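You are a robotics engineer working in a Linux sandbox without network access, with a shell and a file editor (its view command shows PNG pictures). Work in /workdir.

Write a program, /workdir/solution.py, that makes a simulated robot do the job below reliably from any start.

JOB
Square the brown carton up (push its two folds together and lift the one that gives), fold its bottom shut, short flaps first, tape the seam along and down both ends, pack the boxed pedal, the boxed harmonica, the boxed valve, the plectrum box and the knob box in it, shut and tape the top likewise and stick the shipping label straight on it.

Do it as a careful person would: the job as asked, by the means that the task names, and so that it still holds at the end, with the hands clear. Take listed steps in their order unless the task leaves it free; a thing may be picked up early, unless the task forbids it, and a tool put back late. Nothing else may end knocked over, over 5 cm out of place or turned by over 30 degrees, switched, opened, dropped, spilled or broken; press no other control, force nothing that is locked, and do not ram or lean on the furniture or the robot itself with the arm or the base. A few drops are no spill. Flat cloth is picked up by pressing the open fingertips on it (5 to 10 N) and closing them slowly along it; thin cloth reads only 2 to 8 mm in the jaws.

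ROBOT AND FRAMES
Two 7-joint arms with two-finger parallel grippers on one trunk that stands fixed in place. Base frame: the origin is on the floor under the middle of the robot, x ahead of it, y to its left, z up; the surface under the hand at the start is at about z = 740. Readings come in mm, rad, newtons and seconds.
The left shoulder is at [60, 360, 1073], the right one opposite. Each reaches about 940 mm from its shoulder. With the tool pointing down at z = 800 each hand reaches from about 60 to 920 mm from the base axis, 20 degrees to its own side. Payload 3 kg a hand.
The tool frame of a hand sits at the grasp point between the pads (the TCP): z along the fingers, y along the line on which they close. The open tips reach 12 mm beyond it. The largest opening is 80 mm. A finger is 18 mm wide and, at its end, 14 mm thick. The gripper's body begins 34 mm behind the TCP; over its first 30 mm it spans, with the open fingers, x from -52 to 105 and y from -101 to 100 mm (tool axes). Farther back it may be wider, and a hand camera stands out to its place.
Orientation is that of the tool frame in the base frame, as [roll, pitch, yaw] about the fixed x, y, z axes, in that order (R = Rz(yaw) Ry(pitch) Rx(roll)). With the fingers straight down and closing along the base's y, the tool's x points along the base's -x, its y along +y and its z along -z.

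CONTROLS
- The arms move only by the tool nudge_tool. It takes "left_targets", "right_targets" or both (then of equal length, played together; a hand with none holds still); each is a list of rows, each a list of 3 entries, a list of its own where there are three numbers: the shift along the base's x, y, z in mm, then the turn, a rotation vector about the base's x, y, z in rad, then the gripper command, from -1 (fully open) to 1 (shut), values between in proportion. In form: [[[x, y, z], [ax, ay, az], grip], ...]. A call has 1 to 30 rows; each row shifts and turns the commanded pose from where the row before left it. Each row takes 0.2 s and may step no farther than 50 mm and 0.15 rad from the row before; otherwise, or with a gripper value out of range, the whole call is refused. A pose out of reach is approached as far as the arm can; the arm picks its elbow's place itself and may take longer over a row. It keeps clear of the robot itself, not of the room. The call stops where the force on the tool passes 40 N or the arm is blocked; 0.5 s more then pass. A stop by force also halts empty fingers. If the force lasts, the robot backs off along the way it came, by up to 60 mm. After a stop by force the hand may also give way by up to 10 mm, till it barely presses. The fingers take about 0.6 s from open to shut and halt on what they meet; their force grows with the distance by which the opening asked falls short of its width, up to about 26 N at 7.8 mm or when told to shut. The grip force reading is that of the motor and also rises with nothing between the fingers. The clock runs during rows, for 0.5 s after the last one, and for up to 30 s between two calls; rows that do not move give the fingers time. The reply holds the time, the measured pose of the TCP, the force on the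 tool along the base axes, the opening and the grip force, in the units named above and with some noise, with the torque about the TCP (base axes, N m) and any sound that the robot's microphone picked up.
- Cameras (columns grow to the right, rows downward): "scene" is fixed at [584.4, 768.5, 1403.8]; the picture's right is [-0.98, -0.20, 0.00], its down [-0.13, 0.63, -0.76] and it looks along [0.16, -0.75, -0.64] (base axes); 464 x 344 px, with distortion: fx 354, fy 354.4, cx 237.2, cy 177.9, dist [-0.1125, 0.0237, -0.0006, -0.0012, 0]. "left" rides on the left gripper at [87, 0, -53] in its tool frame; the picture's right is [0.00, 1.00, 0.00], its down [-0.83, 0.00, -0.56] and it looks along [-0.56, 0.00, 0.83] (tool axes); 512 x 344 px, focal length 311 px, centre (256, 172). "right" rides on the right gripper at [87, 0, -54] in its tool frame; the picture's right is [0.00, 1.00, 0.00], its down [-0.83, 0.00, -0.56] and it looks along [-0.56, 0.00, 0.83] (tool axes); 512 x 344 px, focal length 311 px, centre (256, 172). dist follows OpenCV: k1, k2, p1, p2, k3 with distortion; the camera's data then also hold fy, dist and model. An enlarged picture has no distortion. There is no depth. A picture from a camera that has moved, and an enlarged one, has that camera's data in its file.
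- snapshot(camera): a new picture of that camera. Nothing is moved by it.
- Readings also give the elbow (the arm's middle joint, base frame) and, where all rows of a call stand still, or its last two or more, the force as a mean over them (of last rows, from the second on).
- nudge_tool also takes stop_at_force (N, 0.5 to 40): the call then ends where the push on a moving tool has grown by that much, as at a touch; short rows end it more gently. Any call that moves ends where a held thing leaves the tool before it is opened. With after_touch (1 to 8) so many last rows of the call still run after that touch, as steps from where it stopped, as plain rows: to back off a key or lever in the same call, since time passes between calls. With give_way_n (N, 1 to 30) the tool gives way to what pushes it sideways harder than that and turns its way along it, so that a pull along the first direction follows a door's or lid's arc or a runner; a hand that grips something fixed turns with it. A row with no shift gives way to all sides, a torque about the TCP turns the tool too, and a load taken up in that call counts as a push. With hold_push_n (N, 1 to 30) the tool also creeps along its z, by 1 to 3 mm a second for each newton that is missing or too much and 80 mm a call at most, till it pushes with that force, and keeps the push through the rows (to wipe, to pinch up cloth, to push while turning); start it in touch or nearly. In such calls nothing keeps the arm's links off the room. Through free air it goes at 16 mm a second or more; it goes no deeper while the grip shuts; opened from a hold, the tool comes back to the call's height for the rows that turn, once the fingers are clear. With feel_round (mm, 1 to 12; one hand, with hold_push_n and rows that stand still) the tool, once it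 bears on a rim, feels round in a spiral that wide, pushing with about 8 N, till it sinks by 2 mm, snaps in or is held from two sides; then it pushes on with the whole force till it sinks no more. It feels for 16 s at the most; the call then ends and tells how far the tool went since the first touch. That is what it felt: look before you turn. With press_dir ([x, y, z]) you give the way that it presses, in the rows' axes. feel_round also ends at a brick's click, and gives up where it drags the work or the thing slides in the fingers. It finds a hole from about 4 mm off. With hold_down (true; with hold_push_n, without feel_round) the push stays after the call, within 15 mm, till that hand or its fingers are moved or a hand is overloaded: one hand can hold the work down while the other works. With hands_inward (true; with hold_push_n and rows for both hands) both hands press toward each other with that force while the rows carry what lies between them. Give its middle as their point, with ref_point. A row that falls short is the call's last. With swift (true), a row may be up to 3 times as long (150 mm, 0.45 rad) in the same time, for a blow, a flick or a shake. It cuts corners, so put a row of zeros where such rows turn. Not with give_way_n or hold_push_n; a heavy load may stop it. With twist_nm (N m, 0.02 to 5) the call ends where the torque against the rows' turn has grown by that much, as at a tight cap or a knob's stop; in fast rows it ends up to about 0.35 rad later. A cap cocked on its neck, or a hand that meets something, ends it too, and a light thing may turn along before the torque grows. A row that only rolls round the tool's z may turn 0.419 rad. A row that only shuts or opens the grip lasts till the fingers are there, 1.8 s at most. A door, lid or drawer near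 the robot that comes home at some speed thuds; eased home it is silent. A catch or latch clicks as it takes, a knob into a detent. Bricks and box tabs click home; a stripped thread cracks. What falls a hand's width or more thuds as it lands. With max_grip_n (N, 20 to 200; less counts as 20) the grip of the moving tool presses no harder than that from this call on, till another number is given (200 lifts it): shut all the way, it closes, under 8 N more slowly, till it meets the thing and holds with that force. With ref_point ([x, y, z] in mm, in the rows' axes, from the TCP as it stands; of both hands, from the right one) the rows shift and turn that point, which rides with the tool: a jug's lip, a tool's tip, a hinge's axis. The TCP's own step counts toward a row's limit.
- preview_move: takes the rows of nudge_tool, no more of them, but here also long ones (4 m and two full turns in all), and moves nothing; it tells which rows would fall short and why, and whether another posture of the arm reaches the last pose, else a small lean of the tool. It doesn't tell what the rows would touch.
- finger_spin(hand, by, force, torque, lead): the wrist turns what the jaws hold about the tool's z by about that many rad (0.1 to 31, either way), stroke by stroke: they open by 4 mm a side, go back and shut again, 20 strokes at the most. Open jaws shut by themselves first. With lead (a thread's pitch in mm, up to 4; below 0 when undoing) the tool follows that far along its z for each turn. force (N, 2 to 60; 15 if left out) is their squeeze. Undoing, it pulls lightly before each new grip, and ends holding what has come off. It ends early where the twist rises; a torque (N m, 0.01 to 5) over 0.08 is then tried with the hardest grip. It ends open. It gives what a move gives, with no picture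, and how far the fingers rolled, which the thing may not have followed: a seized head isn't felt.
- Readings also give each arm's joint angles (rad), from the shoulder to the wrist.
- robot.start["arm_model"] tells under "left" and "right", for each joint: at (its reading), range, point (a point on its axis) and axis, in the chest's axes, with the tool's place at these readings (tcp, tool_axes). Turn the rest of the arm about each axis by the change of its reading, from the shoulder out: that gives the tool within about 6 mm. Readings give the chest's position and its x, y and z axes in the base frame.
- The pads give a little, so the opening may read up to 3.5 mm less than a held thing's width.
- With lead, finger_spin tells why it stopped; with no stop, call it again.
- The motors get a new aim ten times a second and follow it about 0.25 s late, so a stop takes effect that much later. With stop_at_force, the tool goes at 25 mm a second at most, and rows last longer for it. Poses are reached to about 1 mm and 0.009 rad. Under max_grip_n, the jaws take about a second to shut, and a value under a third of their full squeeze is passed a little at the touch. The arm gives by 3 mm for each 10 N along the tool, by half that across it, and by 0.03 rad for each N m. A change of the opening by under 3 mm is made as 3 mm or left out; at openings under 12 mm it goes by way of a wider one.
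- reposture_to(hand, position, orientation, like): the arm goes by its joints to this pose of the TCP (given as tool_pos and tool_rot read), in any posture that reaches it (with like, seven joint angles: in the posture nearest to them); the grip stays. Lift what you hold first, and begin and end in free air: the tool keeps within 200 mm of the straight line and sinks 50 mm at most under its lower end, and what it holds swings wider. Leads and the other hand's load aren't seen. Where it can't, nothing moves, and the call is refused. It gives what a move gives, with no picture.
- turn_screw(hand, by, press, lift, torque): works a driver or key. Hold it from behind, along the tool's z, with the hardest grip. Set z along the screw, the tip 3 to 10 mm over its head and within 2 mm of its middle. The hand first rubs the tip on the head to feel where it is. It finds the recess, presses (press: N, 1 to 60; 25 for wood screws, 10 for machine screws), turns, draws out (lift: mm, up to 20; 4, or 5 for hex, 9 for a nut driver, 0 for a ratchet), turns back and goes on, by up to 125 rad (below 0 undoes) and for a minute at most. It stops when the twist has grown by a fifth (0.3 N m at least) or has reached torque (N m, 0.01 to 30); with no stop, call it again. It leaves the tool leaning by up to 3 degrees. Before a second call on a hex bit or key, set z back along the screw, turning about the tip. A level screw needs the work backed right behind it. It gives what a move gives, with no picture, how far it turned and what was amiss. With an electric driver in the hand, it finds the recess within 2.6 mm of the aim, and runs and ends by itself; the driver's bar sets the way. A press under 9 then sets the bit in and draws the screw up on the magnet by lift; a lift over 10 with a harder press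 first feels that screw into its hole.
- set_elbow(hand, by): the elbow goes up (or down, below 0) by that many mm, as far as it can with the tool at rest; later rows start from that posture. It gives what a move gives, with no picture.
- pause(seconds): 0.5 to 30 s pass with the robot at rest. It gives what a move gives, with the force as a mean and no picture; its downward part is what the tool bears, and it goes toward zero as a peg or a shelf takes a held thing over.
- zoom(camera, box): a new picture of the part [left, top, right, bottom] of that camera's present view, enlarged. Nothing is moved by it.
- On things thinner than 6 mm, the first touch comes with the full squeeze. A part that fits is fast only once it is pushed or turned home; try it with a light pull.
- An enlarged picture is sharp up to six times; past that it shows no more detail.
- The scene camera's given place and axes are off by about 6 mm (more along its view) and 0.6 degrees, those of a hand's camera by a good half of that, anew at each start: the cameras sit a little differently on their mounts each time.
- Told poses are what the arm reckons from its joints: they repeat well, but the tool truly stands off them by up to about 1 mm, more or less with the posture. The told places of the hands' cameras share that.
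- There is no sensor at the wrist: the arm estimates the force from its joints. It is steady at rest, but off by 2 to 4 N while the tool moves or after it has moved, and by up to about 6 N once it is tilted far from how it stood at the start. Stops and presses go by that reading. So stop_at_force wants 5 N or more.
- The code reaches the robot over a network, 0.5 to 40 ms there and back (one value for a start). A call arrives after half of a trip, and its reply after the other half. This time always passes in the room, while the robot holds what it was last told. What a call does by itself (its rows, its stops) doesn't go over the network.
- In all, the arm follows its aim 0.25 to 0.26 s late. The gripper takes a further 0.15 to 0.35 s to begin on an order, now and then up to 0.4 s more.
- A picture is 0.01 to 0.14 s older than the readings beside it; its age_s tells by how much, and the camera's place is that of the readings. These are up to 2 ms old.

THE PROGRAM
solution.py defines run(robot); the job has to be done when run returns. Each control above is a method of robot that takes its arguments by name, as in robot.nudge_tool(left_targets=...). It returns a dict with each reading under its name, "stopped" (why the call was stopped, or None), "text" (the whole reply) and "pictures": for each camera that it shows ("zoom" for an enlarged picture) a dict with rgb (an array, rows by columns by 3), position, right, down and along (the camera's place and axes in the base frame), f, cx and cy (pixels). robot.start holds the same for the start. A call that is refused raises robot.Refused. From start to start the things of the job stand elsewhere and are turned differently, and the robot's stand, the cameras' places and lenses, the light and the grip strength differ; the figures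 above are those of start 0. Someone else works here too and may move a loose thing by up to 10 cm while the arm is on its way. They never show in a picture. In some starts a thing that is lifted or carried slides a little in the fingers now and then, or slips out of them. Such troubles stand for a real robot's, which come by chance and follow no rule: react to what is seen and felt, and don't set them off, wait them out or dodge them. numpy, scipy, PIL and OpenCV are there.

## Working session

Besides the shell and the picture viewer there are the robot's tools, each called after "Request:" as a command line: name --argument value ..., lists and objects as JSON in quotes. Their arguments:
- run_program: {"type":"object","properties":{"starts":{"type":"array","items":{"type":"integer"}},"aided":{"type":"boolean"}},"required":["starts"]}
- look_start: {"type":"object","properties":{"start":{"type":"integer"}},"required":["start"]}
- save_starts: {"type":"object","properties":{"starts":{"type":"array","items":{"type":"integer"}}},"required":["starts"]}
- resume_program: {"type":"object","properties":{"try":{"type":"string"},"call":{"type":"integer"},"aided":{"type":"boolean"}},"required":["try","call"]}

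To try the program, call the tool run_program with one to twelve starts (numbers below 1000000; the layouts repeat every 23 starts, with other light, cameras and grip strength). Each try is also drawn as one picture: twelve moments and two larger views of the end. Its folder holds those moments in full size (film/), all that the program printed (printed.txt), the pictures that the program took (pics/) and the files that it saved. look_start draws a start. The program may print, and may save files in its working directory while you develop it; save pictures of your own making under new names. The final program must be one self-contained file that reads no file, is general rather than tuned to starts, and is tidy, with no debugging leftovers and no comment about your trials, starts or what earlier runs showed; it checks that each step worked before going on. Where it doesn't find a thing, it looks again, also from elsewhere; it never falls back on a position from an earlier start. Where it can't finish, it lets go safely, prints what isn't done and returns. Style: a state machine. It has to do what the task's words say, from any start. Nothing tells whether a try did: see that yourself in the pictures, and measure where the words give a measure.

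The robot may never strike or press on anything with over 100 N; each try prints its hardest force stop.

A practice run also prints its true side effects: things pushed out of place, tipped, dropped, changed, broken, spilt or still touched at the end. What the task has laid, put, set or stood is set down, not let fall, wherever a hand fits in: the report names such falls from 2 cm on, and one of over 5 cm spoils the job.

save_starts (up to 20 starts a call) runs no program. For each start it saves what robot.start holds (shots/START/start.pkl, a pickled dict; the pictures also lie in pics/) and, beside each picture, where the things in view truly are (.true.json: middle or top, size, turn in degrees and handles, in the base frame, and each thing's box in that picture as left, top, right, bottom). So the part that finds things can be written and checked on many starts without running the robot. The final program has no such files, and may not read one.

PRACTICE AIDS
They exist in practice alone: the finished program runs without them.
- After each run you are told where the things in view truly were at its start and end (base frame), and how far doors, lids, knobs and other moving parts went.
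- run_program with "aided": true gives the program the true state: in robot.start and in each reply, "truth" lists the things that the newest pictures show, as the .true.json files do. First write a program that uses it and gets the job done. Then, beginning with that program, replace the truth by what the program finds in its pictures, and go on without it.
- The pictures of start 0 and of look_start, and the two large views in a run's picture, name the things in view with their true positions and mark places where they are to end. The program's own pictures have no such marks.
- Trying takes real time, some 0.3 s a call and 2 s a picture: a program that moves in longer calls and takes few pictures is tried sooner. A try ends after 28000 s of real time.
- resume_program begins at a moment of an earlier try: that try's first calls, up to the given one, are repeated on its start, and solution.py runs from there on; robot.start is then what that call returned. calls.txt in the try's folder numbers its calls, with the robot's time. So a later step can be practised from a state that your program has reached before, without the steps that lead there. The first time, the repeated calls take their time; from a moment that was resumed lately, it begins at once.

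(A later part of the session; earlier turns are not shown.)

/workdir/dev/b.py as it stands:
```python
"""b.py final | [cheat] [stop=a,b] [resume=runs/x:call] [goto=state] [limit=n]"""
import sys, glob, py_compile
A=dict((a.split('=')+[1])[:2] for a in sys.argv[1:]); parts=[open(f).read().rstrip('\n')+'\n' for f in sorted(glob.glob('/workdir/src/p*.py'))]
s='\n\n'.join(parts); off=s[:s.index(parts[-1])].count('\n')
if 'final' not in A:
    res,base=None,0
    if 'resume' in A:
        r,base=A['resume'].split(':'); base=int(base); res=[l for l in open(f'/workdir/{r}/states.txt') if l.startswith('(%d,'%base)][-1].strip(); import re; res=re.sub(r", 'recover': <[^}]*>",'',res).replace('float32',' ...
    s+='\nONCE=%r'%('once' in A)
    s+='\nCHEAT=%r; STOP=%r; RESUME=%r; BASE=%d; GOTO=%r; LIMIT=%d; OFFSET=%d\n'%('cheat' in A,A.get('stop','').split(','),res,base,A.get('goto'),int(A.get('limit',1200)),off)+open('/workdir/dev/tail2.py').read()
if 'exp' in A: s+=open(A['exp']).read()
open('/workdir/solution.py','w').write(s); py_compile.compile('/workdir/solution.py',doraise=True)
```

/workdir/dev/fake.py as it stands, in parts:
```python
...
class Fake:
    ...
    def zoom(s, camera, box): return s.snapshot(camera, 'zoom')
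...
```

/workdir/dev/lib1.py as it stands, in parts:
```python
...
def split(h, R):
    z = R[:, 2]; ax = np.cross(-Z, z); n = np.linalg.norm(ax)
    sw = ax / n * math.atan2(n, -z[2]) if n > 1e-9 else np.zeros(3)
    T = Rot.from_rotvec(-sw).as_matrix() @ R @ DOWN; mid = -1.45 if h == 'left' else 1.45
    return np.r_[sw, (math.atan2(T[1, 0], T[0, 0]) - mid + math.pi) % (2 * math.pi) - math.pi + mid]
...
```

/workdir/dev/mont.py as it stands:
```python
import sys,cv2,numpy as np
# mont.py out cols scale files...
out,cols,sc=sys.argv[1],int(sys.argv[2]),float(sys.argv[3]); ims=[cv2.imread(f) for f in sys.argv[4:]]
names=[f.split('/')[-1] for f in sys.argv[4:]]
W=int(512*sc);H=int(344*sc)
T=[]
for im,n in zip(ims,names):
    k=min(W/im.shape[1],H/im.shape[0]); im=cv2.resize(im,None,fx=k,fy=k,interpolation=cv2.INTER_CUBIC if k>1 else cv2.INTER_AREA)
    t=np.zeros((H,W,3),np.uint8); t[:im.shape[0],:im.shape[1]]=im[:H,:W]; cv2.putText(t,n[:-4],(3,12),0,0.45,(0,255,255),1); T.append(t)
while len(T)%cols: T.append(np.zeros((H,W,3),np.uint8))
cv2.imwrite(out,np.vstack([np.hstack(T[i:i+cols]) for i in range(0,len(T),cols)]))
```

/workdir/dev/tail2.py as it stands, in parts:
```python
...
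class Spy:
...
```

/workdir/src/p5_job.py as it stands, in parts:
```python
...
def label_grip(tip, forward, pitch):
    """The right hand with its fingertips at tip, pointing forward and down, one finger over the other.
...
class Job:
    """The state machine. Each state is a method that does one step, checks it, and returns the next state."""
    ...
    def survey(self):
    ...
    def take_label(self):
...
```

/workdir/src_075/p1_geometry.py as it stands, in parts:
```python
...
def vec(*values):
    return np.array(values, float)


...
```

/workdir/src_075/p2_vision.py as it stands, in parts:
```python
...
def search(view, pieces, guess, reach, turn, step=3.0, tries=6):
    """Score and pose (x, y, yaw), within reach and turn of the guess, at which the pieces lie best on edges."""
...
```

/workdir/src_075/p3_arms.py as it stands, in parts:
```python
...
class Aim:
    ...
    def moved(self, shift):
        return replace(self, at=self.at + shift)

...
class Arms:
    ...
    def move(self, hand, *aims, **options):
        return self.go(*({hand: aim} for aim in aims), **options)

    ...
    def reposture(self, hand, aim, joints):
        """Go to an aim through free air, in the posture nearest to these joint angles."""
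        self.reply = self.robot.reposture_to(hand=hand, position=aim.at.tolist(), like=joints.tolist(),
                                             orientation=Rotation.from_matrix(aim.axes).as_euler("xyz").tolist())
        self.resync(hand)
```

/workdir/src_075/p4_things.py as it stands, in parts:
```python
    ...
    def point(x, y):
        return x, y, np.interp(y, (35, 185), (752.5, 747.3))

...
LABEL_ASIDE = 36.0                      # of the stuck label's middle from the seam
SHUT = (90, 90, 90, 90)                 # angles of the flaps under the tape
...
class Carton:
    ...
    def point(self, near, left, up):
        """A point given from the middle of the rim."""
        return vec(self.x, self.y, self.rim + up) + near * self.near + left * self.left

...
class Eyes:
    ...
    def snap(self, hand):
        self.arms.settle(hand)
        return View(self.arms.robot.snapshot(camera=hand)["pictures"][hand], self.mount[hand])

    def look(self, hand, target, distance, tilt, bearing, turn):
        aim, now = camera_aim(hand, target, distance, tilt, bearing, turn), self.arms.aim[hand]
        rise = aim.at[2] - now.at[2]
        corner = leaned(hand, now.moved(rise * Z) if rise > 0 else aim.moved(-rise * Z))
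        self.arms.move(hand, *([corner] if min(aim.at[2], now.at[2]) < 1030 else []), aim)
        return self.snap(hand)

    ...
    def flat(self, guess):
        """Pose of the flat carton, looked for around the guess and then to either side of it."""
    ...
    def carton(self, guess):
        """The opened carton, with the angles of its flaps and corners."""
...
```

View /workdir/tmp/m.png

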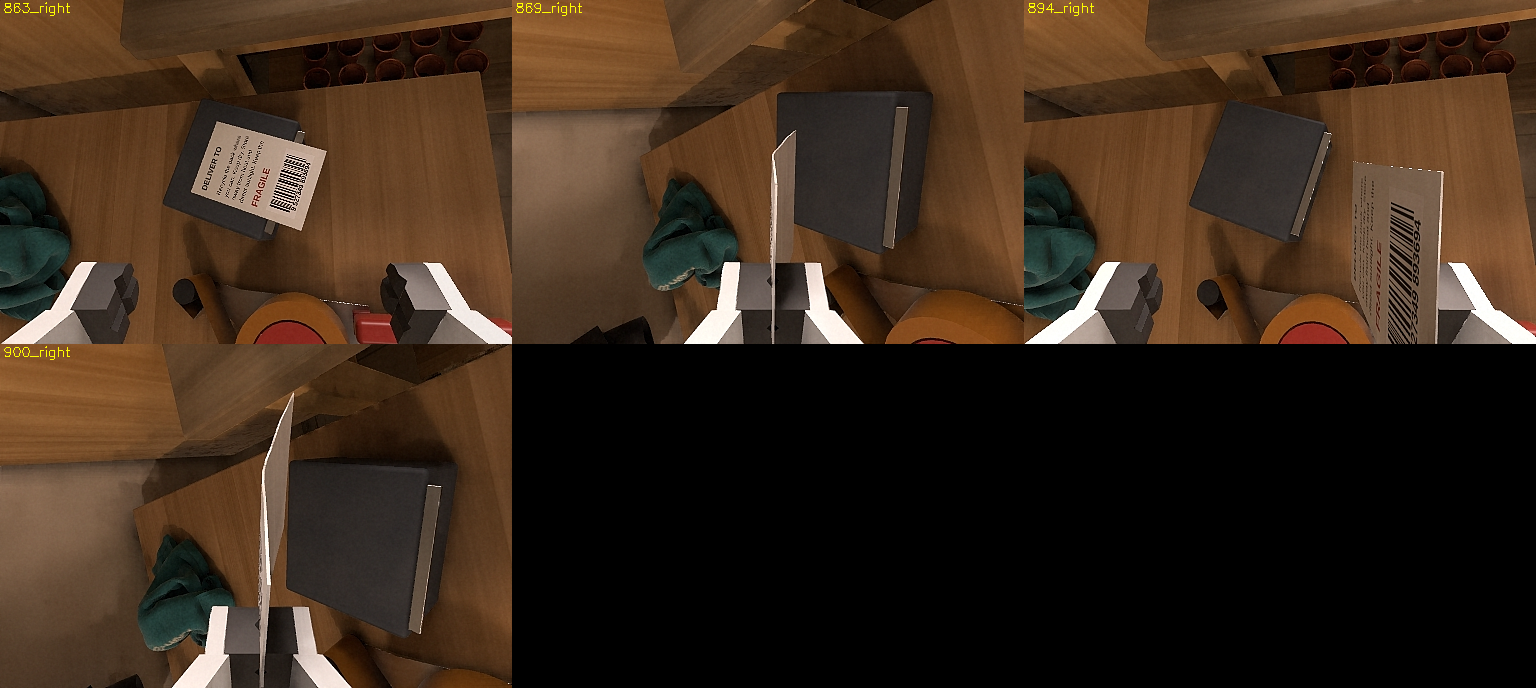

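```bash
cd /workdir; grep -n "class Carton" -A62 src/p4_things.py; grep -n "LABEL_" src/p4_things.py | head; ls dev; grep -n "def look" -A25 src/p4_things.py src/p2_vision.py | head -60
```

```text
133:class Carton:
134-    """The opened carton. Its stance is "lying" (open toward the robot), "bottom up" or "upright".
135-
136-    flaps are the angles of the near, far, left and right upper flap: 0 upright, 90 shut, below 0 spread.
137-    skew is what the corners lack of a right angle.
138-    """
139-    x: float
140-    y: float
141-    yaw: float
142-    stance: str
143-    flaps: tuple = (0, 0, 0, 0)
144-    skew: float = 0
145-
146-    @property
147-    def near(self):
148-        return rot(Z, self.yaw) @ -X
149-
150-    @property
151-    def left(self):
152-        return rot(Z, self.yaw) @ Y
153-
154-    @property
155-    def shut(self):
156-        return self.flaps == SHUT
157-
158-    @property
159-    def rim(self):
160-        return TABLE + (103 if self.stance == "upright" else 177)
161-
162-    def point(self, near, left, up):
163-        """A point given from the middle of the rim."""
164-        return vec(self.x, self.y, self.rim + up) + near * self.near + left * self.left
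165-
166-    def on_flap(self, outward, angle, radius, proud):
167-        """The point radius from the hinge of the flap on the outward side and proud of its middle plane."""
168-        half, height = (111.75, -4) if abs(outward @ self.near) > 0.7 else (76.7, 0)
169-        return (self.point(0, 0, height) + outward * (half - radius * sind(angle) + proud * cosd(angle))
170-                + Z * (radius * cosd(angle) + proud * sind(angle)))
171-
172-    def blocks(self):
173-        """The four upper flaps, the walls, the lower flaps and, on a shut carton, the tape.
174-
175-        A lying carton has its flaps in line with its walls, and each of its sides is one block.
176-        """
177-        axes, middle = rot(Z, self.yaw), self.point(0, 0, -50.5)
178-        if self.stance == "lying":
179-            axes, middle[2] = axes @ np.column_stack([-Y, Z, -X]), TABLE + 1.75 + 76.75 * cosd(self.skew)
180-        across, up = axes @ vec(sind(self.skew), cosd(self.skew), 0), axes[:, 2]
181-        sides = [(sign * 111.75 * axes[:, 0], across, 150, 47) for sign in (-1, 1)]
182-        sides += [(sign * 76.75 * across, axes[:, 0], 220, 50.5) for sign in (1, -1)]
183-        upper, walls, lower = [], [], []
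184-        for (offset, along, width, half), angle in zip(sides, self.flaps):
185-            outward = unit(offset - along * (offset @ along))
186-            size = (width - 3, 2 * half + 151.6, 3.5) if self.stance == "lying" else (width, 2 * half, 3.5)
187-            walls.append(Block(middle + offset, np.column_stack([along, up, outward]), size))
188-            for flaps, end, fold in ((upper, up, angle), (lower, -up, 90 if self.stance == "upright" else 0)):
189-                away = end * cosd(fold) - outward * sind(fold)
190-                flaps.append(Block(middle + offset + half * end + 38.3 * away,
191-                                   np.column_stack([along, away, np.cross(along, away)]), (width - 6, 75, 3.5)))
192-        tape = [Block(self.point(0, 0, -29), axes, (228, 48, 63))] if self.shut else []
193-        return walls if self.stance == "lying" else upper + walls + lower + tape
194-
195-    def bounds(self):
57:LABEL_LEVEL = 815.0
58:LABEL_ASIDE = 36.0                      # of the stuck label's middle from the seam
367:            view = self.look("right", vec(*guess[:2], LABEL_LEVEL), distance + further, 18, bearing, 90)
368:            pose, support = fit_label(view, LABEL_LEVEL, vec(guess[0], guess[1], 0), 140, 50)
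376:        spots = view.project(placed(rectangle(30, 20, LABEL_LEVEL, 5)[:, 0], pose))
381:        guess = vec(*carton.point(0, LABEL_ASIDE, 0)[:2], carton.yaw)
ana.py
b.py
c1.py
c2.py
c3.py
c4.py
c5.py
dry.py
dry2.py
e1.py
e10.py
e11.py
e12.py
e13.py
e14.py
e15.py
e16.py
e17.py
e18.py
e19.py
e2.py
e20.py
e21.py
e22.py
e23.py
e24.py
e25.py
e26.py
e27.py
e28.py
e29.py
e3.py
e30.py
e31.py
e4.py
e5.py
e6.py
e7.py
e8.py
e8b.py
e9.py
fake.py
g1.py
gaps.py
kin.py
layouts.pkl
lib0.py
lib1.py
lib2.py
lib3.py
m.sh
mk.sh
mont.py
pics.py
pk.py
replay.py
showc.py
showg.py
st.py
strip.py
sub.py
t9.py
tail.py
tail2.py
vis.py
x1.py
x2.py
x3.py
src/p4_things.py:243:    def look(self, hand, target, distance, tilt, bearing, turn):
src/p4_things.py-244-        aim, now = camera_aim(hand, target, distance, tilt, bearing, turn), self.arms.aim[hand]
src/p4_things.py-245-        rise = aim.at[2] - now.at[2]
src/p4_things.py-246-        corner = leaned(hand, now.moved(rise * Z) if rise > 0 else aim.moved(-rise * Z))
src/p4_things.py-247-        self.arms.move(hand, *([corner] if min(aim.at[2], now.at[2]) < 1030 else []), aim)
src/p4_things.py-248-        return self.snap(hand)
src/p4_things.py-249-
src/p4_things.py-250-    def fit(self, views, pieces, pose):
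src/p4_things.py-251-        """Pose (x, y, yaw) and support of an outline that lies about at pose."""
src/p4_things.py-252-        return adjust(views, lambda trial: [view.project(placed(pieces, trial)) for view in views], pose, vec(4, 4, 2))
src/p4_things.py-253-
src/p4_things.py-254-    def patches(self, hand, view, colour):
src/p4_things.py-255-        """Hulls of the patches of one colour."""
src/p4_things.py-256-        tint = cv2.GaussianBlur(view.channels, (0, 0), 0.8)[..., 1:] / 2 - self.brown[hand]
src/p4_things.py-257-        nearest = np.linalg.norm(tint[:, :, None] - vec(*COLOURS.values()), axis=-1).argmin(-1)
src/p4_things.py-258-        mask = ((nearest == list(COLOURS).index(colour)) & (view.channels[..., 0] > 3.2)).astype(np.uint8)
src/p4_things.py-259-        thin = 3 if colour == "orange" else 2       # red beside yellow blurs into a line of orange
src/p4_things.py-260-        square = np.ones((thin, thin), np.uint8)
src/p4_things.py-261-        mask = cv2.dilate(cv2.erode(mask, square, anchor=(0, 0)), square, anchor=(thin - 1, thin - 1))
src/p4_things.py-262-        count, labels = cv2.connectedComponents(cv2.dilate(mask, np.ones((3, 3), np.uint8)))
src/p4_things.py-263-        found = [np.argwhere((labels == label) & (mask > 0))[:, ::-1] for label in range(1, count)]
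src/p4_things.py-264-        return [hull_of(pixels) for pixels in found if len(pixels) > 60]
src/p4_things.py-265-
src/p4_things.py-266-    def flat(self, guess):
src/p4_things.py-267-        """Pose of the flat carton, looked for around the guess and then to either side of it."""
src/p4_things.py-268-        for aside in (0, 150, -150):
```

```bash
cd /workdir; grep -n "def fit_label" -A22 src/p4_things.py; ls runs/075_start51 runs/075_start51/film; cat runs/075_start51/printed.txt; head -12 runs/075_start51/log.txt
```

```text
461:def fit_label(view, level, guess, reach, turn):
462-    """Pose of the label and the support for it. Being bright, it may look a little larger than it is."""
463-    def strokes(values):
464-        return [view.project(placed(rectangle(57, 38, level, 25) * (1 + vec(1 / 57, 1 / 38, 0) * values[3]), values))]
465-
466-    rough = search(view, rectangle(57, 38, level, 25), guess, reach, turn, 4, 12)[1]
467-    values, support = adjust([view], strokes, np.r_[rough, 0], vec(4, 4, 2, 1))
468-    return values[:3], support
469-
470-
471-def guess_gun(view, hulls):
472-    """The gun as it best explains a picture, with one of these patches for its handle; None if none is long enough."""
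473-    found = [(-np.inf, None)]
474-    for hull, (axes, height) in itertools.product(hulls, GUN_RESTS.values()):
475-        tail, pieces = axes @ GUN_TAIL + height * Z, gun_outline(axes[2]) @ axes.T + height * Z
476-        spots = view.on_level(hull[:, 0], tail[2] + 8)[:, :2].astype(np.float32)
477-        middle, sides, angle = cv2.minAreaRect(spots)
478-        if 60 < max(sides) < 260 and max(sides) > 1.7 * min(sides):
479-            for yaw in angle + 90 * (sides[0] < sides[1]) + vec(0, 180):
480-                x, y, _ = placed(-tail - max(sides) / 2 * X, (*middle, yaw))
481-                score, (x, y, yaw) = search(view, pieces, vec(x, y, yaw), 18, 10)
482-                found.append((score, Block(vec(x, y, height), rot(Z, yaw) @ axes, (110, 110, 54))))
483-    return max(found, key=lambda entry: entry[0])[1]
runs/075_start51:
calls.txt
film
film.png
log.txt
pics
printed.txt
solution.py
states.txt
trace.txt
vision.txt

runs/075_start51/film:
00_0s.png
01_60s.png
02_118s.png
03_177s.png
04_282s.png
05_441s.png
06_682s.png
07_896s.png
08_1111s.png
09_1297s.png
10_1613s.png
11_1922s.png
tape: the held thing left the tool (made)
stow: the held thing left the tool (made)
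stow: the held thing left the tool (made)
press_label: the label is not to be seen on the carton
press_label: the label is not to be seen on the carton
press_label: the label is not to be seen on the carton
take_label: stopped in row 1 (right hand): the force on the tool passed its limit at 40 N (the readings are from after the stop); the commanded pose is now the measured one
press_label: the label is not to be seen on the carton
Not done: stick the label on
[0] 0s survey
     see flat  735,-1.4,1.0  #4 x1
     see calibrate  732,1.3,1.0  #7 x3
     see board  726,295,2.1 corner 510,439,0.2  #16 x1
     see calibrate  734,0.3,0.8  #20 x3
     see gun  719,-270,0.7  #29 x1
     see label  744,-443,-19  #32 x1
[34] 61s align
     see flat  732,1.9,0.9  #37 x1
[43] 86s align
     see flat  667,-16,1.0  #46 x1
[46] 91s square
```

```bash
cd /workdir; cat > dev/x4.py <<'EOF'

class Low(Carton):
    @property
    def rim(self): return 747.0
def run(robot):
    global VLOG, SLOG, LOG
    LOG = open('log.txt', 'w'); VLOG, SLOG = open('vision.txt', 'w'), open('states.txt', 'w')
    job = Job(Spy(robot)); arms, eyes = job.arms, job.eyes
    job.survey()
    job.carton = carton = Low(job.edge + 120, job.flat[1] - 20, -7, 'upright', SHUT)
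    job.see_carton = lambda: carton
    job.take_label()
    eyes.look('left', carton.point(10, LABEL_ASIDE, 30), 360, 62, 90, -90)
    def laying(near, up, pitch):
        return label_grip(carton.point(near + 4.5, LABEL_ASIDE, up + 1.75), -carton.near, pitch)
    def shot(): arms.robot.zoom(camera='left', box=[156, 102, 356, 242])
    arms.reposture("right", laying(45, 1010 - carton.rim, 50).moved(-150 * carton.left), vec(0, 0.3, 0.5, 2, -1.4, 0.7, 0.2))
    arms.move("right", laying(45, 135, 45), step=25)
    arms.move("right", laying(5, 92, 35), step=10, wait=3); shot()
    arms.move("right", laying(5, 68, 35), step=4); shot()
    arms.move("right", laying(14, 56, 40), laying(24, 38, 47), step=4); shot()
    arms.move("right", laying(27, 16, 59), step=4, wait=4); shot()
    arms.move("right", replace(laying(27, 19, 59), opening=14), wait=4); shot()
    arms.move("right", laying(55, 38, 55), step=4); shot()
    arms.move("right", laying(100, 90, 55), step=8); shot()
    eyes.snap('right')
EOF
python3 dev/b.py exp=dev/x4.py
```

```text
(no output)
```

Request:
run_program --starts '[51,24,36]' --aided true

```text
start 51: the program ran to its end; ended at 108 s after 64 calls; force stops 0; side effects: order label is still touched; picture: runs/076_start51/film.png
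truly, at the start (base frame, mm): brown carton middle [732.0, 76.0, 742.0], turned -89.0 degrees; boxed pedal middle [836.0, 298.0, 764.0], turned -88.0 degrees; brown carton inside top [688.0, 75.0, 818.0], turned -89.0 degrees; boxed harmonica middle [756.0, 296.0, 757.0], turned -88.0 degrees; boxed valve middle [686.0, 294.0, 759.0], turned -88.0 degrees; plectrum box middle [615.0, 334.0, 756.0], turned -88.0 degrees; knob box middle [618.0, 250.0, 758.0], turned -88.0 degrees; shipping label middle [743.0, -442.0, 815.0], turned -109.0 degrees; red tape gun middle [683.0, -280.0, 769.0], turned 0.0 degrees; brown carton back bottom flap middle [646.0, -75.0, 751.0], turned to 0.0 degrees (shut 90.0, open 0.0); brown carton back wall middle [735.0, -74.0, 751.0], turned to 178.0 degrees (shut 90.0, open 0.0); brown carton back top flap middle [824.0, -72.0, 751.0], turned to 0.0 degrees (shut 90.0, open 0.0); brown carton front bottom flap middle [644.0, 75.0, 742.0], turned to 0.0 degrees (shut 90.0, open 0.0); label feeder middle [768.0, -451.0, 777.0], turned -109.0 degrees; brown carton left bottom flap middle [647.0, 110.0, 748.0], turned to 0.0 degrees (shut 90.0, open 0.0); goods board middle [726.0, 295.0, 744.0], turned -88.0 degrees
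truly, at the end (base frame, mm): brown carton middle [635.0, 91.0, 771.0], turned -87.0 degrees; boxed pedal middle [836.0, 298.0, 764.0], turned -88.0 degrees; brown carton inside top [610.0, 89.0, 857.0], turned -87.0 degrees; boxed harmonica middle [756.0, 296.0, 757.0], turned -88.0 degrees; boxed valve middle [686.0, 294.0, 759.0], turned -88.0 degrees; plectrum box middle [615.0, 334.0, 756.0], turned -88.0 degrees; knob box middle [618.0, 250.0, 758.0], turned -88.0 degrees; shipping label middle [565.0, 27.0, 818.0], turned -94.0 degrees; brown carton front bottom flap middle [548.0, 86.0, 793.0], turned to 0.0 degrees (shut 90.0, open 0.0); brown carton left bottom flap middle [552.0, 121.0, 798.0], turned to 0.3 degrees (shut 90.0, open 0.0); brown carton back bottom flap middle [559.0, -64.0, 802.0], turned to -0.0 degrees (shut 90.0, open 0.0); brown carton right bottom flap middle [563.0, -99.0, 794.0], turned to -0.2 degrees (shut 90.0, open 0.0); brown carton left wall middle [634.0, 126.0, 778.0], turned to 2.0 degrees (shut 90.0, open 0.0); brown carton back wall middle [645.0, -59.0, 780.0], turned to 178.0 degrees (shut 90.0, open 0.0); brown carton left top flap middle [716.0, 130.0, 757.0], turned to 0.0 degrees (shut 90.0, open 0.0); goods board middle [726.0, 295.0, 744.0], turned -88.0 degrees
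truly, parts that move: brown carton back bottom flap turns from 90 (shut) to 0 (open) degrees: 0 at the start, 0 to 0.8 on the way, -0 at the end; brown carton back wall turns from 90 (shut) to 0 (open) degrees: 178 at the start, 178 to 178 on the way, 178 at the end; brown carton back top flap turns from 90 (shut) to 0 (open) degrees: 0 at the start, 0 to 0 on the way, 0 at the end; brown carton front bottom flap turns from 90 (shut) to 0 (open) degrees: 0 at the start, 0 to 0 on the way, 0 at the end; brown carton left bottom flap turns from 90 (shut) to 0 (open) degrees: 0 at the start, 0 to 0.3 on the way, 0.3 at the end; brown carton left wall turns from 90 (shut) to 0 (open) degrees: 2 at the start, 2 to 2 on the way, 2 at the end; brown carton front top flap turns from 90 (shut) to 0 (open) degrees: 0 at the start, 0 to 0.4 on the way, 0.4 at the end; brown carton left top flap turns from 90 (shut) to 0 (open) degrees: 0 at the start, 0 to 0 on the way, 0 at the end

start 24: the program ran to its end; ended at 106 s after 64 calls; force stops 0; side effects: none; picture: runs/076_start24/film.png
truly, at the start (base frame, mm): brown carton middle [715.0, 24.0, 742.0], turned -79.0 degrees; boxed pedal middle [586.0, 286.0, 764.0], turned 84.0 degrees; brown carton inside top [671.0, 15.0, 818.0], turned -79.0 degrees; boxed harmonica middle [666.0, 279.0, 757.0], turned 84.0 degrees; boxed valve middle [736.0, 272.0, 759.0], turned 84.0 degrees; plectrum box middle [801.0, 223.0, 756.0], turned 84.0 degrees; knob box middle [809.0, 307.0, 758.0], turned 84.0 degrees; shipping label middle [743.0, -506.0, 815.0], turned -74.0 degrees; brown carton back bottom flap middle [655.0, -140.0, 751.0], turned to 0.0 degrees (shut 90.0, open 0.0); brown carton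 back wall middle [742.0, -124.0, 751.0], turned to 178.0 degrees (shut 90.0, open 0.0); brown carton back top flap middle [829.0, -108.0, 751.0], turned to 0.0 degrees (shut 90.0, open 0.0); goods board middle [696.0, 276.0, 744.0], turned 84.0 degrees; red tape gun middle [701.0, -331.0, 769.0], turned 0.0 degrees; brown carton front bottom flap middle [627.0, 7.0, 742.0], turned to 0.0 degrees (shut 90.0, open 0.0); brown carton left bottom flap middle [625.0, 43.0, 748.0], turned to 0.0 degrees (shut 90.0, open 0.0); brown carton left wall middle [708.0, 58.0, 748.0], turned to 2.0 degrees (shut 90.0, open 0.0)
truly, at the end (base frame, mm): brown carton middle [638.0, 33.0, 742.0], turned -79.0 degrees; boxed pedal middle [586.0, 286.0, 764.0], turned 84.0 degrees; brown carton inside top [594.0, 25.0, 819.0], turned -79.0 degrees; boxed harmonica middle [666.0, 279.0, 757.0], turned 84.0 degrees; boxed valve middle [736.0, 272.0, 759.0], turned 84.0 degrees; plectrum box middle [801.0, 223.0, 756.0], turned 84.0 degrees; knob box middle [809.0, 307.0, 758.0], turned 84.0 degrees; shipping label middle [561.0, -26.0, 753.0], turned -97.0 degrees; brown carton front bottom flap middle [551.0, 17.0, 742.0], turned to -0.0 degrees (shut 90.0, open 0.0); brown carton left bottom flap middle [548.0, 52.0, 748.0], turned to 0.4 degrees (shut 90.0, open 0.0); brown carton back bottom flap middle [579.0, -131.0, 751.0], turned to 0.5 degrees (shut 90.0, open 0.0); brown carton left wall middle [632.0, 68.0, 748.0], turned to 2.0 degrees (shut 90.0, open 0.0); brown carton back wall middle [666.0, -114.0, 751.0], turned to 178.0 degrees (shut 90.0, open 0.0); goods board middle [696.0, 276.0, 744.0], turned 84.0 degrees; brown carton left top flap middle [715.0, 84.0, 748.0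], turned to 0.0 degrees (shut 90.0, open 0.0); brown carton front top flap middle [725.0, 50.0, 742.0], turned to 0.0 degrees (shut 90.0, open 0.0)
truly, parts that move: brown carton back bottom flap turns from 90 (shut) to 0 (open) degrees: 0 at the start, 0 to 0.6 on the way, 0.5 at the end; brown carton back wall turns from 90 (shut) to 0 (open) degrees: 178 at the start, 178 to 178 on the way, 178 at the end; brown carton back top flap turns from 90 (shut) to 0 (open) degrees: 0 at the start, 0 to 0 on the way, 0 at the end; brown carton front bottom flap turns from 90 (shut) to 0 (open) degrees: 0 at the start, 0 to 0 on the way, -0 at the end; brown carton left bottom flap turns from 90 (shut) to 0 (open) degrees: 0 at the start, 0 to 0.4 on the way, 0.4 at the end; brown carton left wall turns from 90 (shut) to 0 (open) degrees: 2 at the start, 2 to 2 on the way, 2 at the end; kitchen scale tare button slides from 0 (shut) to 2 (open) mm: -0 at the start, -0 to -0 on the way, -0 at the end; brown carton left top flap turns from 90 (shut) to 0 (open) degrees: 0 at the start, 0 to 0 on the way, 0 at the end

start 36: the program ran to its end; ended at 105 s after 64 calls; force stops 0; side effects: none; picture: runs/076_start36/film.png
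truly, at the start (base frame, mm): brown carton middle [734.0, 6.0, 742.0], turned -107.0 degrees; boxed pedal middle [681.0, 239.0, 764.0], turned 97.0 degrees; brown carton inside top [692.0, 19.0, 818.0], turned -107.0 degrees; boxed harmonica middle [760.0, 248.0, 757.0], turned 97.0 degrees; boxed valve middle [830.0, 257.0, 759.0], turned 97.0 degrees; plectrum box middle [904.0, 224.0, 756.0], turned 97.0 degrees; knob box middle [894.0, 307.0, 758.0], turned 97.0 degrees; shipping label middle [704.0, -489.0, 815.0], turned -118.0 degrees; brown carton back wall middle [691.0, -137.0, 751.0], turned to 178.0 degrees (shut 90.0, open 0.0); brown carton back bottom flap middle [606.0, -111.0, 751.0], turned to 0.0 degrees (shut 90.0, open 0.0); brown carton back top flap middle [776.0, -163.0, 751.0], turned to 0.0 degrees (shut 90.0, open 0.0); red tape gun middle [778.0, -335.0, 769.0], turned -1.0 degrees; brown carton front bottom flap middle [649.0, 32.0, 742.0], turned to 0.0 degrees (shut 90.0, open 0.0); brown carton front top flap middle [819.0, -20.0, 742.0], turned to 0.0 degrees (shut 90.0, open 0.0); label feeder middle [727.0, -501.0, 777.0], turned -118.0 degrees; brown carton left wall middle [744.0, 40.0, 748.0], turned to 2.0 degrees (shut 90.0, open 0.0)
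truly, at the end (base frame, mm): brown carton middle [604.0, 33.0, 742.0], turned -88.0 degrees; boxed pedal middle [681.0, 239.0, 764.0], turned 97.0 degrees; brown carton inside top [560.0, 31.0, 818.0], turned -88.0 degrees; boxed harmonica middle [760.0, 248.0, 757.0], turned 97.0 degrees; boxed valve middle [830.0, 257.0, 759.0], turned 97.0 degrees; plectrum box middle [904.0, 224.0, 756.0], turned 97.0 degrees; knob box middle [894.0, 307.0, 758.0], turned 97.0 degrees; shipping label middle [576.0, -34.0, 753.0], turned -76.0 degrees; brown carton back wall middle [610.0, -117.0, 751.0], turned to 178.0 degrees (shut 90.0, open 0.0); brown carton front bottom flap middle [515.0, 29.0, 742.0], turned to 0.1 degrees (shut 90.0, open 0.0); brown carton left wall middle [603.0, 68.0, 748.0], turned to 2.0 degrees (shut 90.0, open 0.0); brown carton back bottom flap middle [521.0, -120.0, 751.0], turned to 0.0 degrees (shut 90.0, open 0.0); brown carton left bottom flap middle [518.0, 65.0, 748.0], turned to 0.0 degrees (shut 90.0, open 0.0); brown carton front top flap middle [693.0, 36.0, 742.0], turned to -0.0 degrees (shut 90.0, open 0.0); brown carton back top flap middle [698.0, -114.0, 751.0], turned to 0.0 degrees (shut 90.0, open 0.0); brown carton left top flap middle [688.0, 71.0, 748.0], turned to 0.0 degrees (shut 90.0, open 0.0)
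truly, parts that move: brown carton back wall turns from 90 (shut) to 0 (open) degrees: 178 at the start, 178 to 178 on the way, 178 at the end; brown carton back bottom flap turns from 90 (shut) to 0 (open) degrees: 0 at the start, 0 to 0 on the way, 0 at the end; brown carton back top flap turns from 90 (shut) to 0 (open) degrees: 0 at the start, 0 to 0 on the way, 0 at the end; brown carton front bottom flap turns from 90 (shut) to 0 (open) degrees: 0 at the start, 0 to 0.1 on the way, 0.1 at the end; brown carton front top flap turns from 90 (shut) to 0 (open) degrees: 0 at the start, 0 to 0 on the way, -0 at the end; brown carton left wall turns from 90 (shut) to 0 (open) degrees: 2 at the start, 2 to 2 on the way, 2 at the end; brown carton left bottom flap turns from 90 (shut) to 0 (open) degrees: 0 at the start, 0 to 0 on the way, 0 at the end; brown carton left top flap turns from 90 (shut) to 0 (open) degrees: 0 at the start, 0 to 0 on the way, 0 at the end
```

```bash
cd /workdir; for s in 51 24; do ls runs/076_start$s/pics/*zoom*.png; done | xargs python3 dev/mont.py tmp/m.png 4 0.5; for s in 51 24 36; do tail -12 runs/076_start$s/trace.txt | cut -c1-100; grep take_label runs/076_start$s/trace.txt | cut -c1-80 | tail -5; done
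```

```text
44 86s None nud l[625 235 940] F[-1 -1  0] o80.0 g0 q[ 0.38  0.27 -0.27  2.11  0.76  0.87 -1.99] 
45 87s None nud l[625 235 939] F[-2 -1  0] o80.0 g0 q[ 0.38  0.27 -0.27  2.11  0.76  0.86 -1.99] 
47 89s None rep l[625 235 939] F[-2 -1  0] o80.0 g0 q[ 0.38  0.27 -0.27  2.11  0.76  0.87 -1.99] r[ 
48 91s None nud r[578  26 893] F[-1  2 -1] o0.3 g20 q[ 0.34  0.61  0.55  1.87 -1.37  1.17  0.38] 
49 93s None nud r[616  22 848] F[0 2 0] o0.3 g20 q[ 0.42  0.75  0.44  1.78 -1.58  1.19  0.55] 
51 95s None nud r[616  22 824] F[1 2 1] o0.3 g20 q[ 0.44  0.8   0.42  1.76 -1.61  1.19  0.58] 
53 98s None nud r[598  24 796] F[0 3 1] o0.3 g20 q[ 0.35  0.84  0.5   1.74 -1.49  1.12  0.44] 
55 100s None nud r[597  25 784] F[-6 -3 19] o1.6 g20 q[ 0.29  0.88  0.55  1.69 -1.33  1.09  0.24] 
57 102s None nud r[598  24 778] F[ 0  2 -1] o13.4 g0 q[ 0.28  0.9   0.55  1.68 -1.32  1.08  0.22] 
59 104s None nud r[569  28 797] F[ 1  3 -2] o13.8 g0 q[ 0.31  0.81  0.55  1.79 -1.36  1.1   0.34] 
61 106s None nud r[524  33 850] F[ 1  2 -2] o13.8 g0 q[ 0.28  0.65  0.64  1.93 -1.28  1.15  0.35] 
63 108s None nud r[524  33 849] F[ 0  2 -2] o13.8 g0 q[ 0.28  0.65  0.64  1.93 -1.28  1.15  0.35] 
38 72s take_label:923 nud r[ 659 -408  838] F[0 2 0] o65.9 g0 q[ 0.08  0.48 -0.1
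39 73s take_label:924 nud r[ 706 -425  837] F[-1  2  0] o65.9 g0 q[ 0.02  0.57 -
40 76s take_label:925 nud r[ 708 -426  841] F[2 1 6] o0.6 g20 q[ 0.02  0.57 -0.0
41 81s take_label:926 nud r[ 687 -419  967] F[ 0  2 -1] o0.3 g20 q[ 0.01  0.25 -
42 82s take_label:927 nud r[ 687 -419  967] F[ 0  2 -1] o0.3 g20 q[ 0.01  0.25 -
44 83s None nud l[624 183 940] F[4 1 1] o80.1 g0 q[ 0.54  0.3  -0.35  2.09  0.81  0.84 -1.93] 
45 84s None nud l[624 183 940] F[2 2 2] o80.1 g0 q[ 0.54  0.3  -0.35  2.09  0.81  0.84 -1.92] 
47 87s None rep l[624 183 939] F[1 2 0] o80.1 g0 q[ 0.54  0.3  -0.35  2.09  0.81  0.84 -1.92] r[ 560
48 89s None nud r[579 -24 891] F[-2  1  0] o0.5 g30 q[ 0.34  0.5   0.45  2.   -1.36  1.05  0.39] 
49 92s None nud r[618 -28 847] F[-4  1  0] o0.5 g30 q[ 0.41  0.66  0.35  1.91 -1.59  1.1   0.6 ] 
51 93s None nud r[618 -29 823] F[-2  1  1] o0.5 g30 q[ 0.42  0.71  0.33  1.88 -1.62  1.1   0.63] 
53 96s None nud r[600 -26 795] F[-2  1  1] o0.5 g30 q[ 0.36  0.74  0.38  1.87 -1.48  1.01  0.47] 
55 98s None nud r[600 -26 778] F[-2  2  8] o0.5 g30 q[ 0.27  0.79  0.45  1.82 -1.32  0.97  0.25] 
57 100s None nud r[598 -26 777] F[-3  1  0] o14.3 g0 q[ 0.27  0.79  0.45  1.82 -1.31  0.98  0.25] 
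59 102s None nud r[570 -23 796] F[-2  0 -1] o14.3 g0 q[ 0.3   0.71  0.46  1.92 -1.35  0.99  0.35] 
61 104s None nud r[524 -18 849] F[-1  1 -1] o14.3 g0 q[ 0.29  0.53  0.52  2.07 -1.25  1.02  0.35] 
63 106s None nud r[525 -18 848] F[-1  1 -1] o14.3 g0 q[ 0.29  0.53  0.52  2.07 -1.25  1.02  0.35] 
38 69s take_label:923 nud r[ 654 -528  838] F[-2  0  0] o66.0 g0 q[-1.06  0.7   
39 71s take_label:924 nud r[ 702 -514  837] F[-2  1 -1] o66.0 g0 q[-0.95  0.78  
40 73s take_label:925 nud r[ 702 -514  837] F[-2  0 -1] o0.5 g30 q[-0.95  0.78  
41 78s take_label:926 nud r[ 683 -519  966] F[-2  1  1] o0.5 g29 q[-0.91  0.43  
42 80s take_label:927 nud r[ 683 -519  966] F[-2  1  1] o0.5 g30 q[-0.92  0.43  
44 82s None nud l[676 168 939] F[3 1 0] o80.0 g0 q[ 0.39  0.42 -0.2   1.89  0.76  0.88 -1.86] 
45 84s None nud l[676 169 939] F[3 1 0] o80.0 g0 q[ 0.39  0.42 -0.2   1.89  0.76  0.88 -1.86] 
47 86s None rep l[675 169 939] F[4 0 0] o80.0 g0 q[ 0.39  0.42 -0.2   1.89  0.76  0.88 -1.86] r[ 611
48 88s None nud r[628 -36 892] F[-1  3  2] o0.3 g38 q[ 0.16  0.61  0.59  1.89 -1.46  1.09  0.33] 
49 90s None nud r[667 -42 847] F[-2  2  0] o0.3 g38 q[ 0.24  0.75  0.48  1.8  -1.7   1.12  0.53] 
51 92s None nud r[667 -42 824] F[-2  3  2] o0.3 g38 q[ 0.26  0.8   0.46  1.78 -1.72  1.12  0.56] 
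53 94s None nud r[649 -39 795] F[-2  4  1] o0.3 g38 q[ 0.19  0.85  0.52  1.76 -1.58  1.06  0.39] 
55 97s None nud r[650 -39 779] F[ 0  1 10] o0.3 g38 q[ 0.14  0.91  0.57  1.69 -1.42  1.05  0.17] 
57 99s None nud r[648 -40 778] F[-2  2  1] o14.5 g0 q[ 0.13  0.9   0.57  1.69 -1.41  1.04  0.17] 
59 101s None nud r[619 -36 796] F[-1  2  0] o14.5 g0 q[ 0.15  0.81  0.57  1.81 -1.44  1.04  0.28] 
61 103s None nud r[575 -31 849] F[-2  2  0] o14.5 g0 q[ 0.1   0.64  0.66  1.97 -1.36  1.08  0.29] 
63 105s None nud r[575 -31 848] F[-2  2  0] o14.5 g0 q[ 0.11  0.64  0.66  1.97 -1.36  1.08  0.29] 
38 68s take_label:923 nud r[ 624 -442  837] F[0 3 1] o66.1 g0 q[ 0.31  0.46 -0.3
39 70s take_label:924 nud r[ 669 -465  836] F[-1  4 -1] o66.1 g0 q[ 0.25  0.55 -
40 72s take_label:925 nud r[ 669 -465  837] F[-2  6  3] o0.3 g38 q[ 0.25  0.55 -
41 77s take_label:926 nud r[ 652 -455  967] F[0 4 1] o0.3 g38 q[ 0.26  0.2  -0.3
42 78s take_label:927 nud r[ 652 -456  967] F[-1  4  0] o0.3 g38 q[ 0.26  0.2  -
```

View /workdir/tmp/m.png

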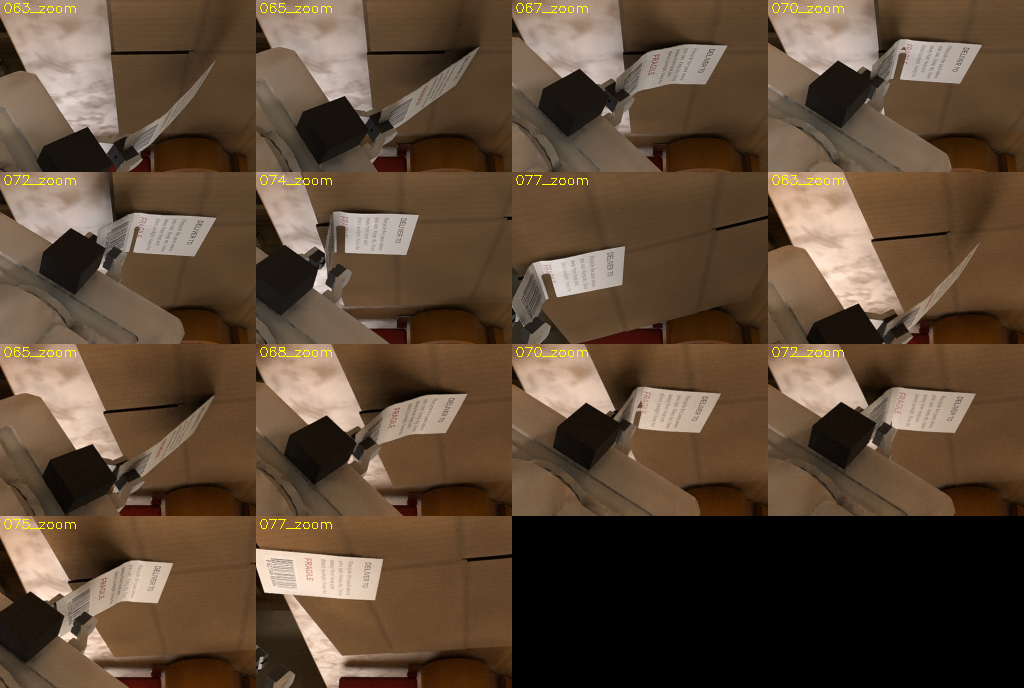

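```bash
cd /workdir; cat dev/t9.py | head -30; for b in 069 071 072 075; do python3 dev/t9.py $b | cut -c1-150 | awk '{print}' > tmp/t9_$b.txt; done; head -5 tmp/t9_075.txt; python3 - <<'EOF'
import glob,re,math
for r in sorted(glob.glob('/workdir/runs/0[67][9125]_*')):
    if not r.split('/')[-1][:3] in ('069','071','072','075'): continue
    L=open(r+'/log.txt').read().split('\n'); out=[]; last=None
    for i,l in enumerate(L):
        if l.endswith(' turn') or l.endswith(' take_gun'):
            m=re.search(r'see carton +(\S+)',L[i+1])
            if not m or 'FAIL' in m.group(1): continue
            v=[float(x) for x in m.group(1).split(',')[:3]]
            if l.endswith(' turn'): last=v
            elif last: out.append('%.0f/%.0f'%(math.dist(v[:2],last[:2]),v[2]+8))
    print(r.split('/')[-1],*out,end=' ; ')
EOF
```

```text
import glob,re,sys
for run in sorted(sum((glob.glob('runs/%s_*'%b) for b in sys.argv[1:]),[])):
    L=open(run+'/trace.txt').read().split('\n'); seg=[]
    def P(l):
        m=re.search(r' r\[([^]]*)\] F\[([^]]*)\] o([\d.]+) g(\d+)',l); return m and ([int(x) for x in m[1].split()],[int(x) for x in m[2].split()],float(m[3]),int(m[4]))
    i=0
    while i<len(L):
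        if ' grasp_gun:' in L[i] and i+1<len(L) and ' tape:' in L[i+1]:
            j=i+1; feels=[]; cur=[]; mx=0
            while j<len(L) and (' tape:' in L[j] or ' feel:' in L[j]):
                p=P(L[j])
                if p: mx=max(mx,p[2])
                if ' feel:' in L[j]: cur.append(p)
                elif cur: feels.append(cur); cur=[]
                j+=1
            if cur: feels.append(cur)
            g=P(L[i])
            if feels: print(run[5:],L[i].split()[0],'o%.1f g%d'%g[2:],'|'.join('n%d do%.1f'%(len(f)-2,f[-1][2]-g[2]) for f in feels),'max %.1f'%mx)
            i=j
        else: i+=1
075_start41 279 o21.9 g42 n12 do0.2|n1 do1.5|n20 do1.9 max 27.5
075_start41 425 o21.9 g41 n5 do0.0|n10 do0.0 max 22.2
075_start41 507 o21.9 g42 n7 do0.2|n10 do0.0 max 22.6
075_start43 310 o22.0 g30 n6 do0.0 max 22.6
075_start45 268 o22.0 g25 n5 do0.2|n10 do-0.2|n8 do0.0 max 22.8
069_start23 2/3 1/1 ; 069_start24 2/1 1/3 ; 069_start27 5/1 4/2 6/2 7/2 5/0 6/1 ; 069_start29 5/1 1/3 ; 069_start30 15/4 26/4 ; 069_start33 2/2 3/2 ; 069_start35 2/2 27/11 ; 069_start36 5/1 2/4 ; 069_start37 3/3 1/4 2/4 1/2 ; 069_start39 6/2 2/1 ; 069_start42 7/2 1/2 ; 069_start44 1/2 3/4 ; 071_start25 4/2 2/2 ; 071_start26 4/3 ; 071_start27 4/2 31/8 ; 071_start28 4/2 2/3 ; 071_start30 3/2 3/2 ; 071_start31 ; 071_start32 1/1 29/8 ; 071_start34 5/2 1/2 ; 071_start36 4/1 2/2 ; 071_start37 5/4 1/2 ; 071_start38 4/3 1/3 ; 071_start40 6/1 6/-0 3/-0 ; 072_start46 3/1 1/1 2/0 3/0 5/0 5/-0 ; 072_start47 6/2 3/2 4/2 6/2 9/2 ; 072_start48 6/2 ; 072_start50 4/1 ; 072_start53 0/2 2/4 2/-0 ; 072_start55 4/1 94/17 ; 072_start56 6/2 4/2 3/2 ; 072_start58 3/1 22/8 ; 072_start59 2/3 2/4 ; 072_start62 3/2 4/2 ; 072_start65 1/1 2/2 ; 072_start67 4/1 5/1 ; 075_start41 4/2 4/2 85/-9 85/-9 ; 075_start43 3/1 45/19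 ; 075_start45 5/2 3/2 5/0 ; 075_start49 4/2 2/2 2/1 ; 075_start51 4/2 1/3 1/1 ; 075_start52 4/2 3/2 2/2 ; 075_start54 3/3 1/3 2/0 ; 075_start57 3/2 1/2 2/1 ; 075_start60 5/1 4/2 18/1 17/1 16/1 16/1 ; 075_start61 3/2 3/3 4/0 6/0 ; 075_start63 5/1 3/1 5/-0 ; 075_start69 1/2 2/2 4/1 2/1 3/2 5/2 ; 
```

```bash
cd /workdir; for r in 069_start30 069_start35 071_start27 071_start32 072_start58 075_start60 075_start43; do echo $r $(grep -A1 " turn$" runs/$r/log.txt | grep "see carton" | tail -1 | cut -c16-32) "->" $(grep -A1 " take_gun$" runs/$r/log.txt | grep "see carton" | tail -1 | cut -c16-32) $(grep -c SETBACK runs/$r/log.txt) $(tail -1 runs/$r/printed.txt); done; cat tmp/t9_0*.txt | awk -F'|' '{split($2,a," "); print a[1]}' | sort | uniq -c | tr '\n' ' '; grep -h "|n[1-5] " tmp/t9_0*.txt | awk -F'|' '$2 ~ /^n[1-5] /'; grep -n "tape_cover\|SETBACK" runs/075_start69/log.txt
```

```text
069_start30 658,-29,-9.1,0. -> 674,-49,-3.8,82 9 Not done: tape the bottom, turn the carton upright, pack the boxed pedal, pack the boxed harmonica, pack the boxed valve, pack the plectrum box, pack the knob box, fold the top, tape the top, stick the label on, put the tape gun back
069_start35 657,-77,-7.3,0. -> 657,-104,3.4,82 0 The carton is packed, taped and labelled.
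071_start27 658,33,-7.7,0.1 -> 649,63,0.1,89,9 0 The carton is packed, taped and labelled.
071_start32 660,14,-7.1,-0. -> 655,43,0.4,90,9 0 The carton is packed, taped and labelled.
072_start58 659,-74,-7.0,0. -> 659,-96,0.1,92, 3 The carton is packed, taped and labelled.
075_start60 661,-17,-7.7,0. -> 656,-32,-7.3,87 8 Not done: tape the top, stick the label on
075_start43 660,-28,-9.5,0. -> 662,17,11,89,89 6 Not done: tape the bottom, turn the carton upright, pack the boxed pedal, pack the boxed harmonica, pack the boxed valve, pack the plectrum box, pack the knob box, fold the top, tape the top, stick the label on, put the tape gun back
      2        2 n1      36 n10      30 n11       3 n12       1 n7       2 n8       7 n9 072_start56 317 o21.9 g44 n12 do0.0|n1 do1.3|n20 do1.7 max 27.4
075_start41 279 o21.9 g42 n12 do0.2|n1 do1.5|n20 do1.9 max 27.5
40:SETBACK [221] tape: the held thing left the tool (made)
57:     see tape_cover  1.0,1.0,0.9  #369 x2
77:SETBACK [471] stow: the held thing left the tool (made)
97:SETBACK [584] stow: the held thing left the tool (made)
127:     see tape_cover  1.0,1.0,0.0  #814 x2
137:     see tape_cover  1.0,1.0,0.0  #915 x2
149:     see tape_cover  1.0,1.0,0.0  #1028 x2
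```

```bash
cd /workdir; grep -n "def tape_cover" -A26 src/p4_things.py; sed -n 118,150p runs/075_start69/log.txt; grep -n "snapshot" runs/075_start69/calls.txt | awk '{print $1}' | cut -d: -f2 | tr '\n' ' ' | tail -c 200; grep "^start 69\|075" tmp/t9_075.txt | grep start69
```

```text
445:    def tape_cover(self, carton):
446-        """The shares of the seam, and of the way down the near and the far end, that show tape."""
447-        def share(view, spots):
448-            """The tape is yellower than the card; that step is looked for along its left edge."""
449-            across = view.project(spots[:, None] + np.arange(54, -12, -2)[:, None] * carton.left)
450-            tint = view.sample(cv2.blur(view.channels[..., 2], (3, 3)) / 2, across)
451-            steps = max((tint[:, k + 9:k + 17].mean(1) - tint[:, k:k + 8].mean(1) for k in range(16)), key=np.median)
452-            return float(np.mean(np.abs(steps) > 0.05))
453-
454-        above = self.look("left", carton.point(40, 0, 0), 330, 40, 0, 0)
455-        beyond = self.look("left", carton.point(-113, 0, -25), 260, 62, 125, -125)
456-        return (share(above, np.linspace(carton.point(-108, 0, 2), carton.point(108, 0, 2), 36)),
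457-                share(above, np.linspace(carton.point(113.5, 0, -12), carton.point(113.5, 0, -44), 9)),
458-                share(beyond, np.linspace(carton.point(-113.5, 0, -12), carton.point(-113.5, 0, -44), 9)))
459-
460-
461-def fit_label(view, level, guess, reach, turn):
462-    """Pose of the label and the support for it. Being bright, it may look a little larger than it is."""
463-    def strokes(values):
464-        return [view.project(placed(rectangle(57, 38, level, 25) * (1 + vec(1 / 57, 1 / 38, 0) * values[3]), values))]
465-
466-    rough = search(view, rectangle(57, 38, level, 25), guess, reach, turn, 4, 12)[1]
467-    values, support = adjust([view], strokes, np.r_[rough, 0], vec(4, 4, 2, 1))
468-    return values[:3], support
469-
470-
471-def guess_gun(view, hulls):
[708] 1486s fold_long
     see carton  660,-14,-7.0,89,90,43,43,0.8  #720 x2
[723] 1532s take_gun
     see carton  659,-14,-6.8,89,89,43,43,0.8  #726 x2
     see gun  792,-279,0.7  #733 x1
[741] 1566s tape
[798] 1687s return_gun
[805] 1704s check_tape
     see carton  662,-15,-6.7,90,90,90,90,0.6  #808 x2
     see tape_cover  1.0,1.0,0.0  #814 x2
[817] 1725s tidy_gun
     see gun  795,-280,1.0 err 2.6,-2.2,-0.0  #821 x1
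[821] 1734s take_gun
     see carton  662,-15,-6.7,90,90,90,90,0.6  #825 x2
     see gun  795,-279,0.9 err 2.5,-2.0,-0.1  #833 x1
[841] 1776s tape
[899] 1895s return_gun
[906] 1910s check_tape
     see carton  664,-16,-6.4,90,90,90,90,0.7  #909 x2
     see tape_cover  1.0,1.0,0.0  #915 x2
[918] 1930s tidy_gun
     see gun  799,-281,1.1  #923 x1
[936] 1967s tidy_gun
     see gun  789,-277,1.0 err 2.4,-2.7,0.0  #939 x1
[939] 1972s take_gun
     see carton  664,-16,-6.4,90,90,90,90,0.7  #944 x2
     see gun  789,-277,0.9 err 2.3,-2.9,-0.1  #952 x1
[960] 2018s tape
[1012] 2128s return_gun
[1019] 2145s check_tape
     see carton  665,-17,-6.3,90,90,90,90,-0.1  #1022 x2
     see tape_cover  1.0,1.0,0.0  #1028 x2
[1031] 2164s tidy_gun
48 651 654 657 660 663 666 681 684 687 690 705 708 720 723 726 729 733 736 808 811 814 817 821 825 828 833 836 909 912 915 918 923 926 939 944 947 952 955 1022 1025 1028 1031 1036 1040 1043 1047 1050 075_start69 295 o22.0 g22 n7 do0.4|n10 do0.0|n11 do0.4 max 23.0
075_start69 741 o22.0 g22 n6 do0.4|n10 do0.0|n12 do0.2 max 23.0
075_start69 841 o22.0 g22 n6 do0.2|n10 do0.0|n12 do0.0 max 22.8
075_start69 960 o22.0 g22 n4 do0.0|n11 do0.0|n8 do0.0 max 22.6
```

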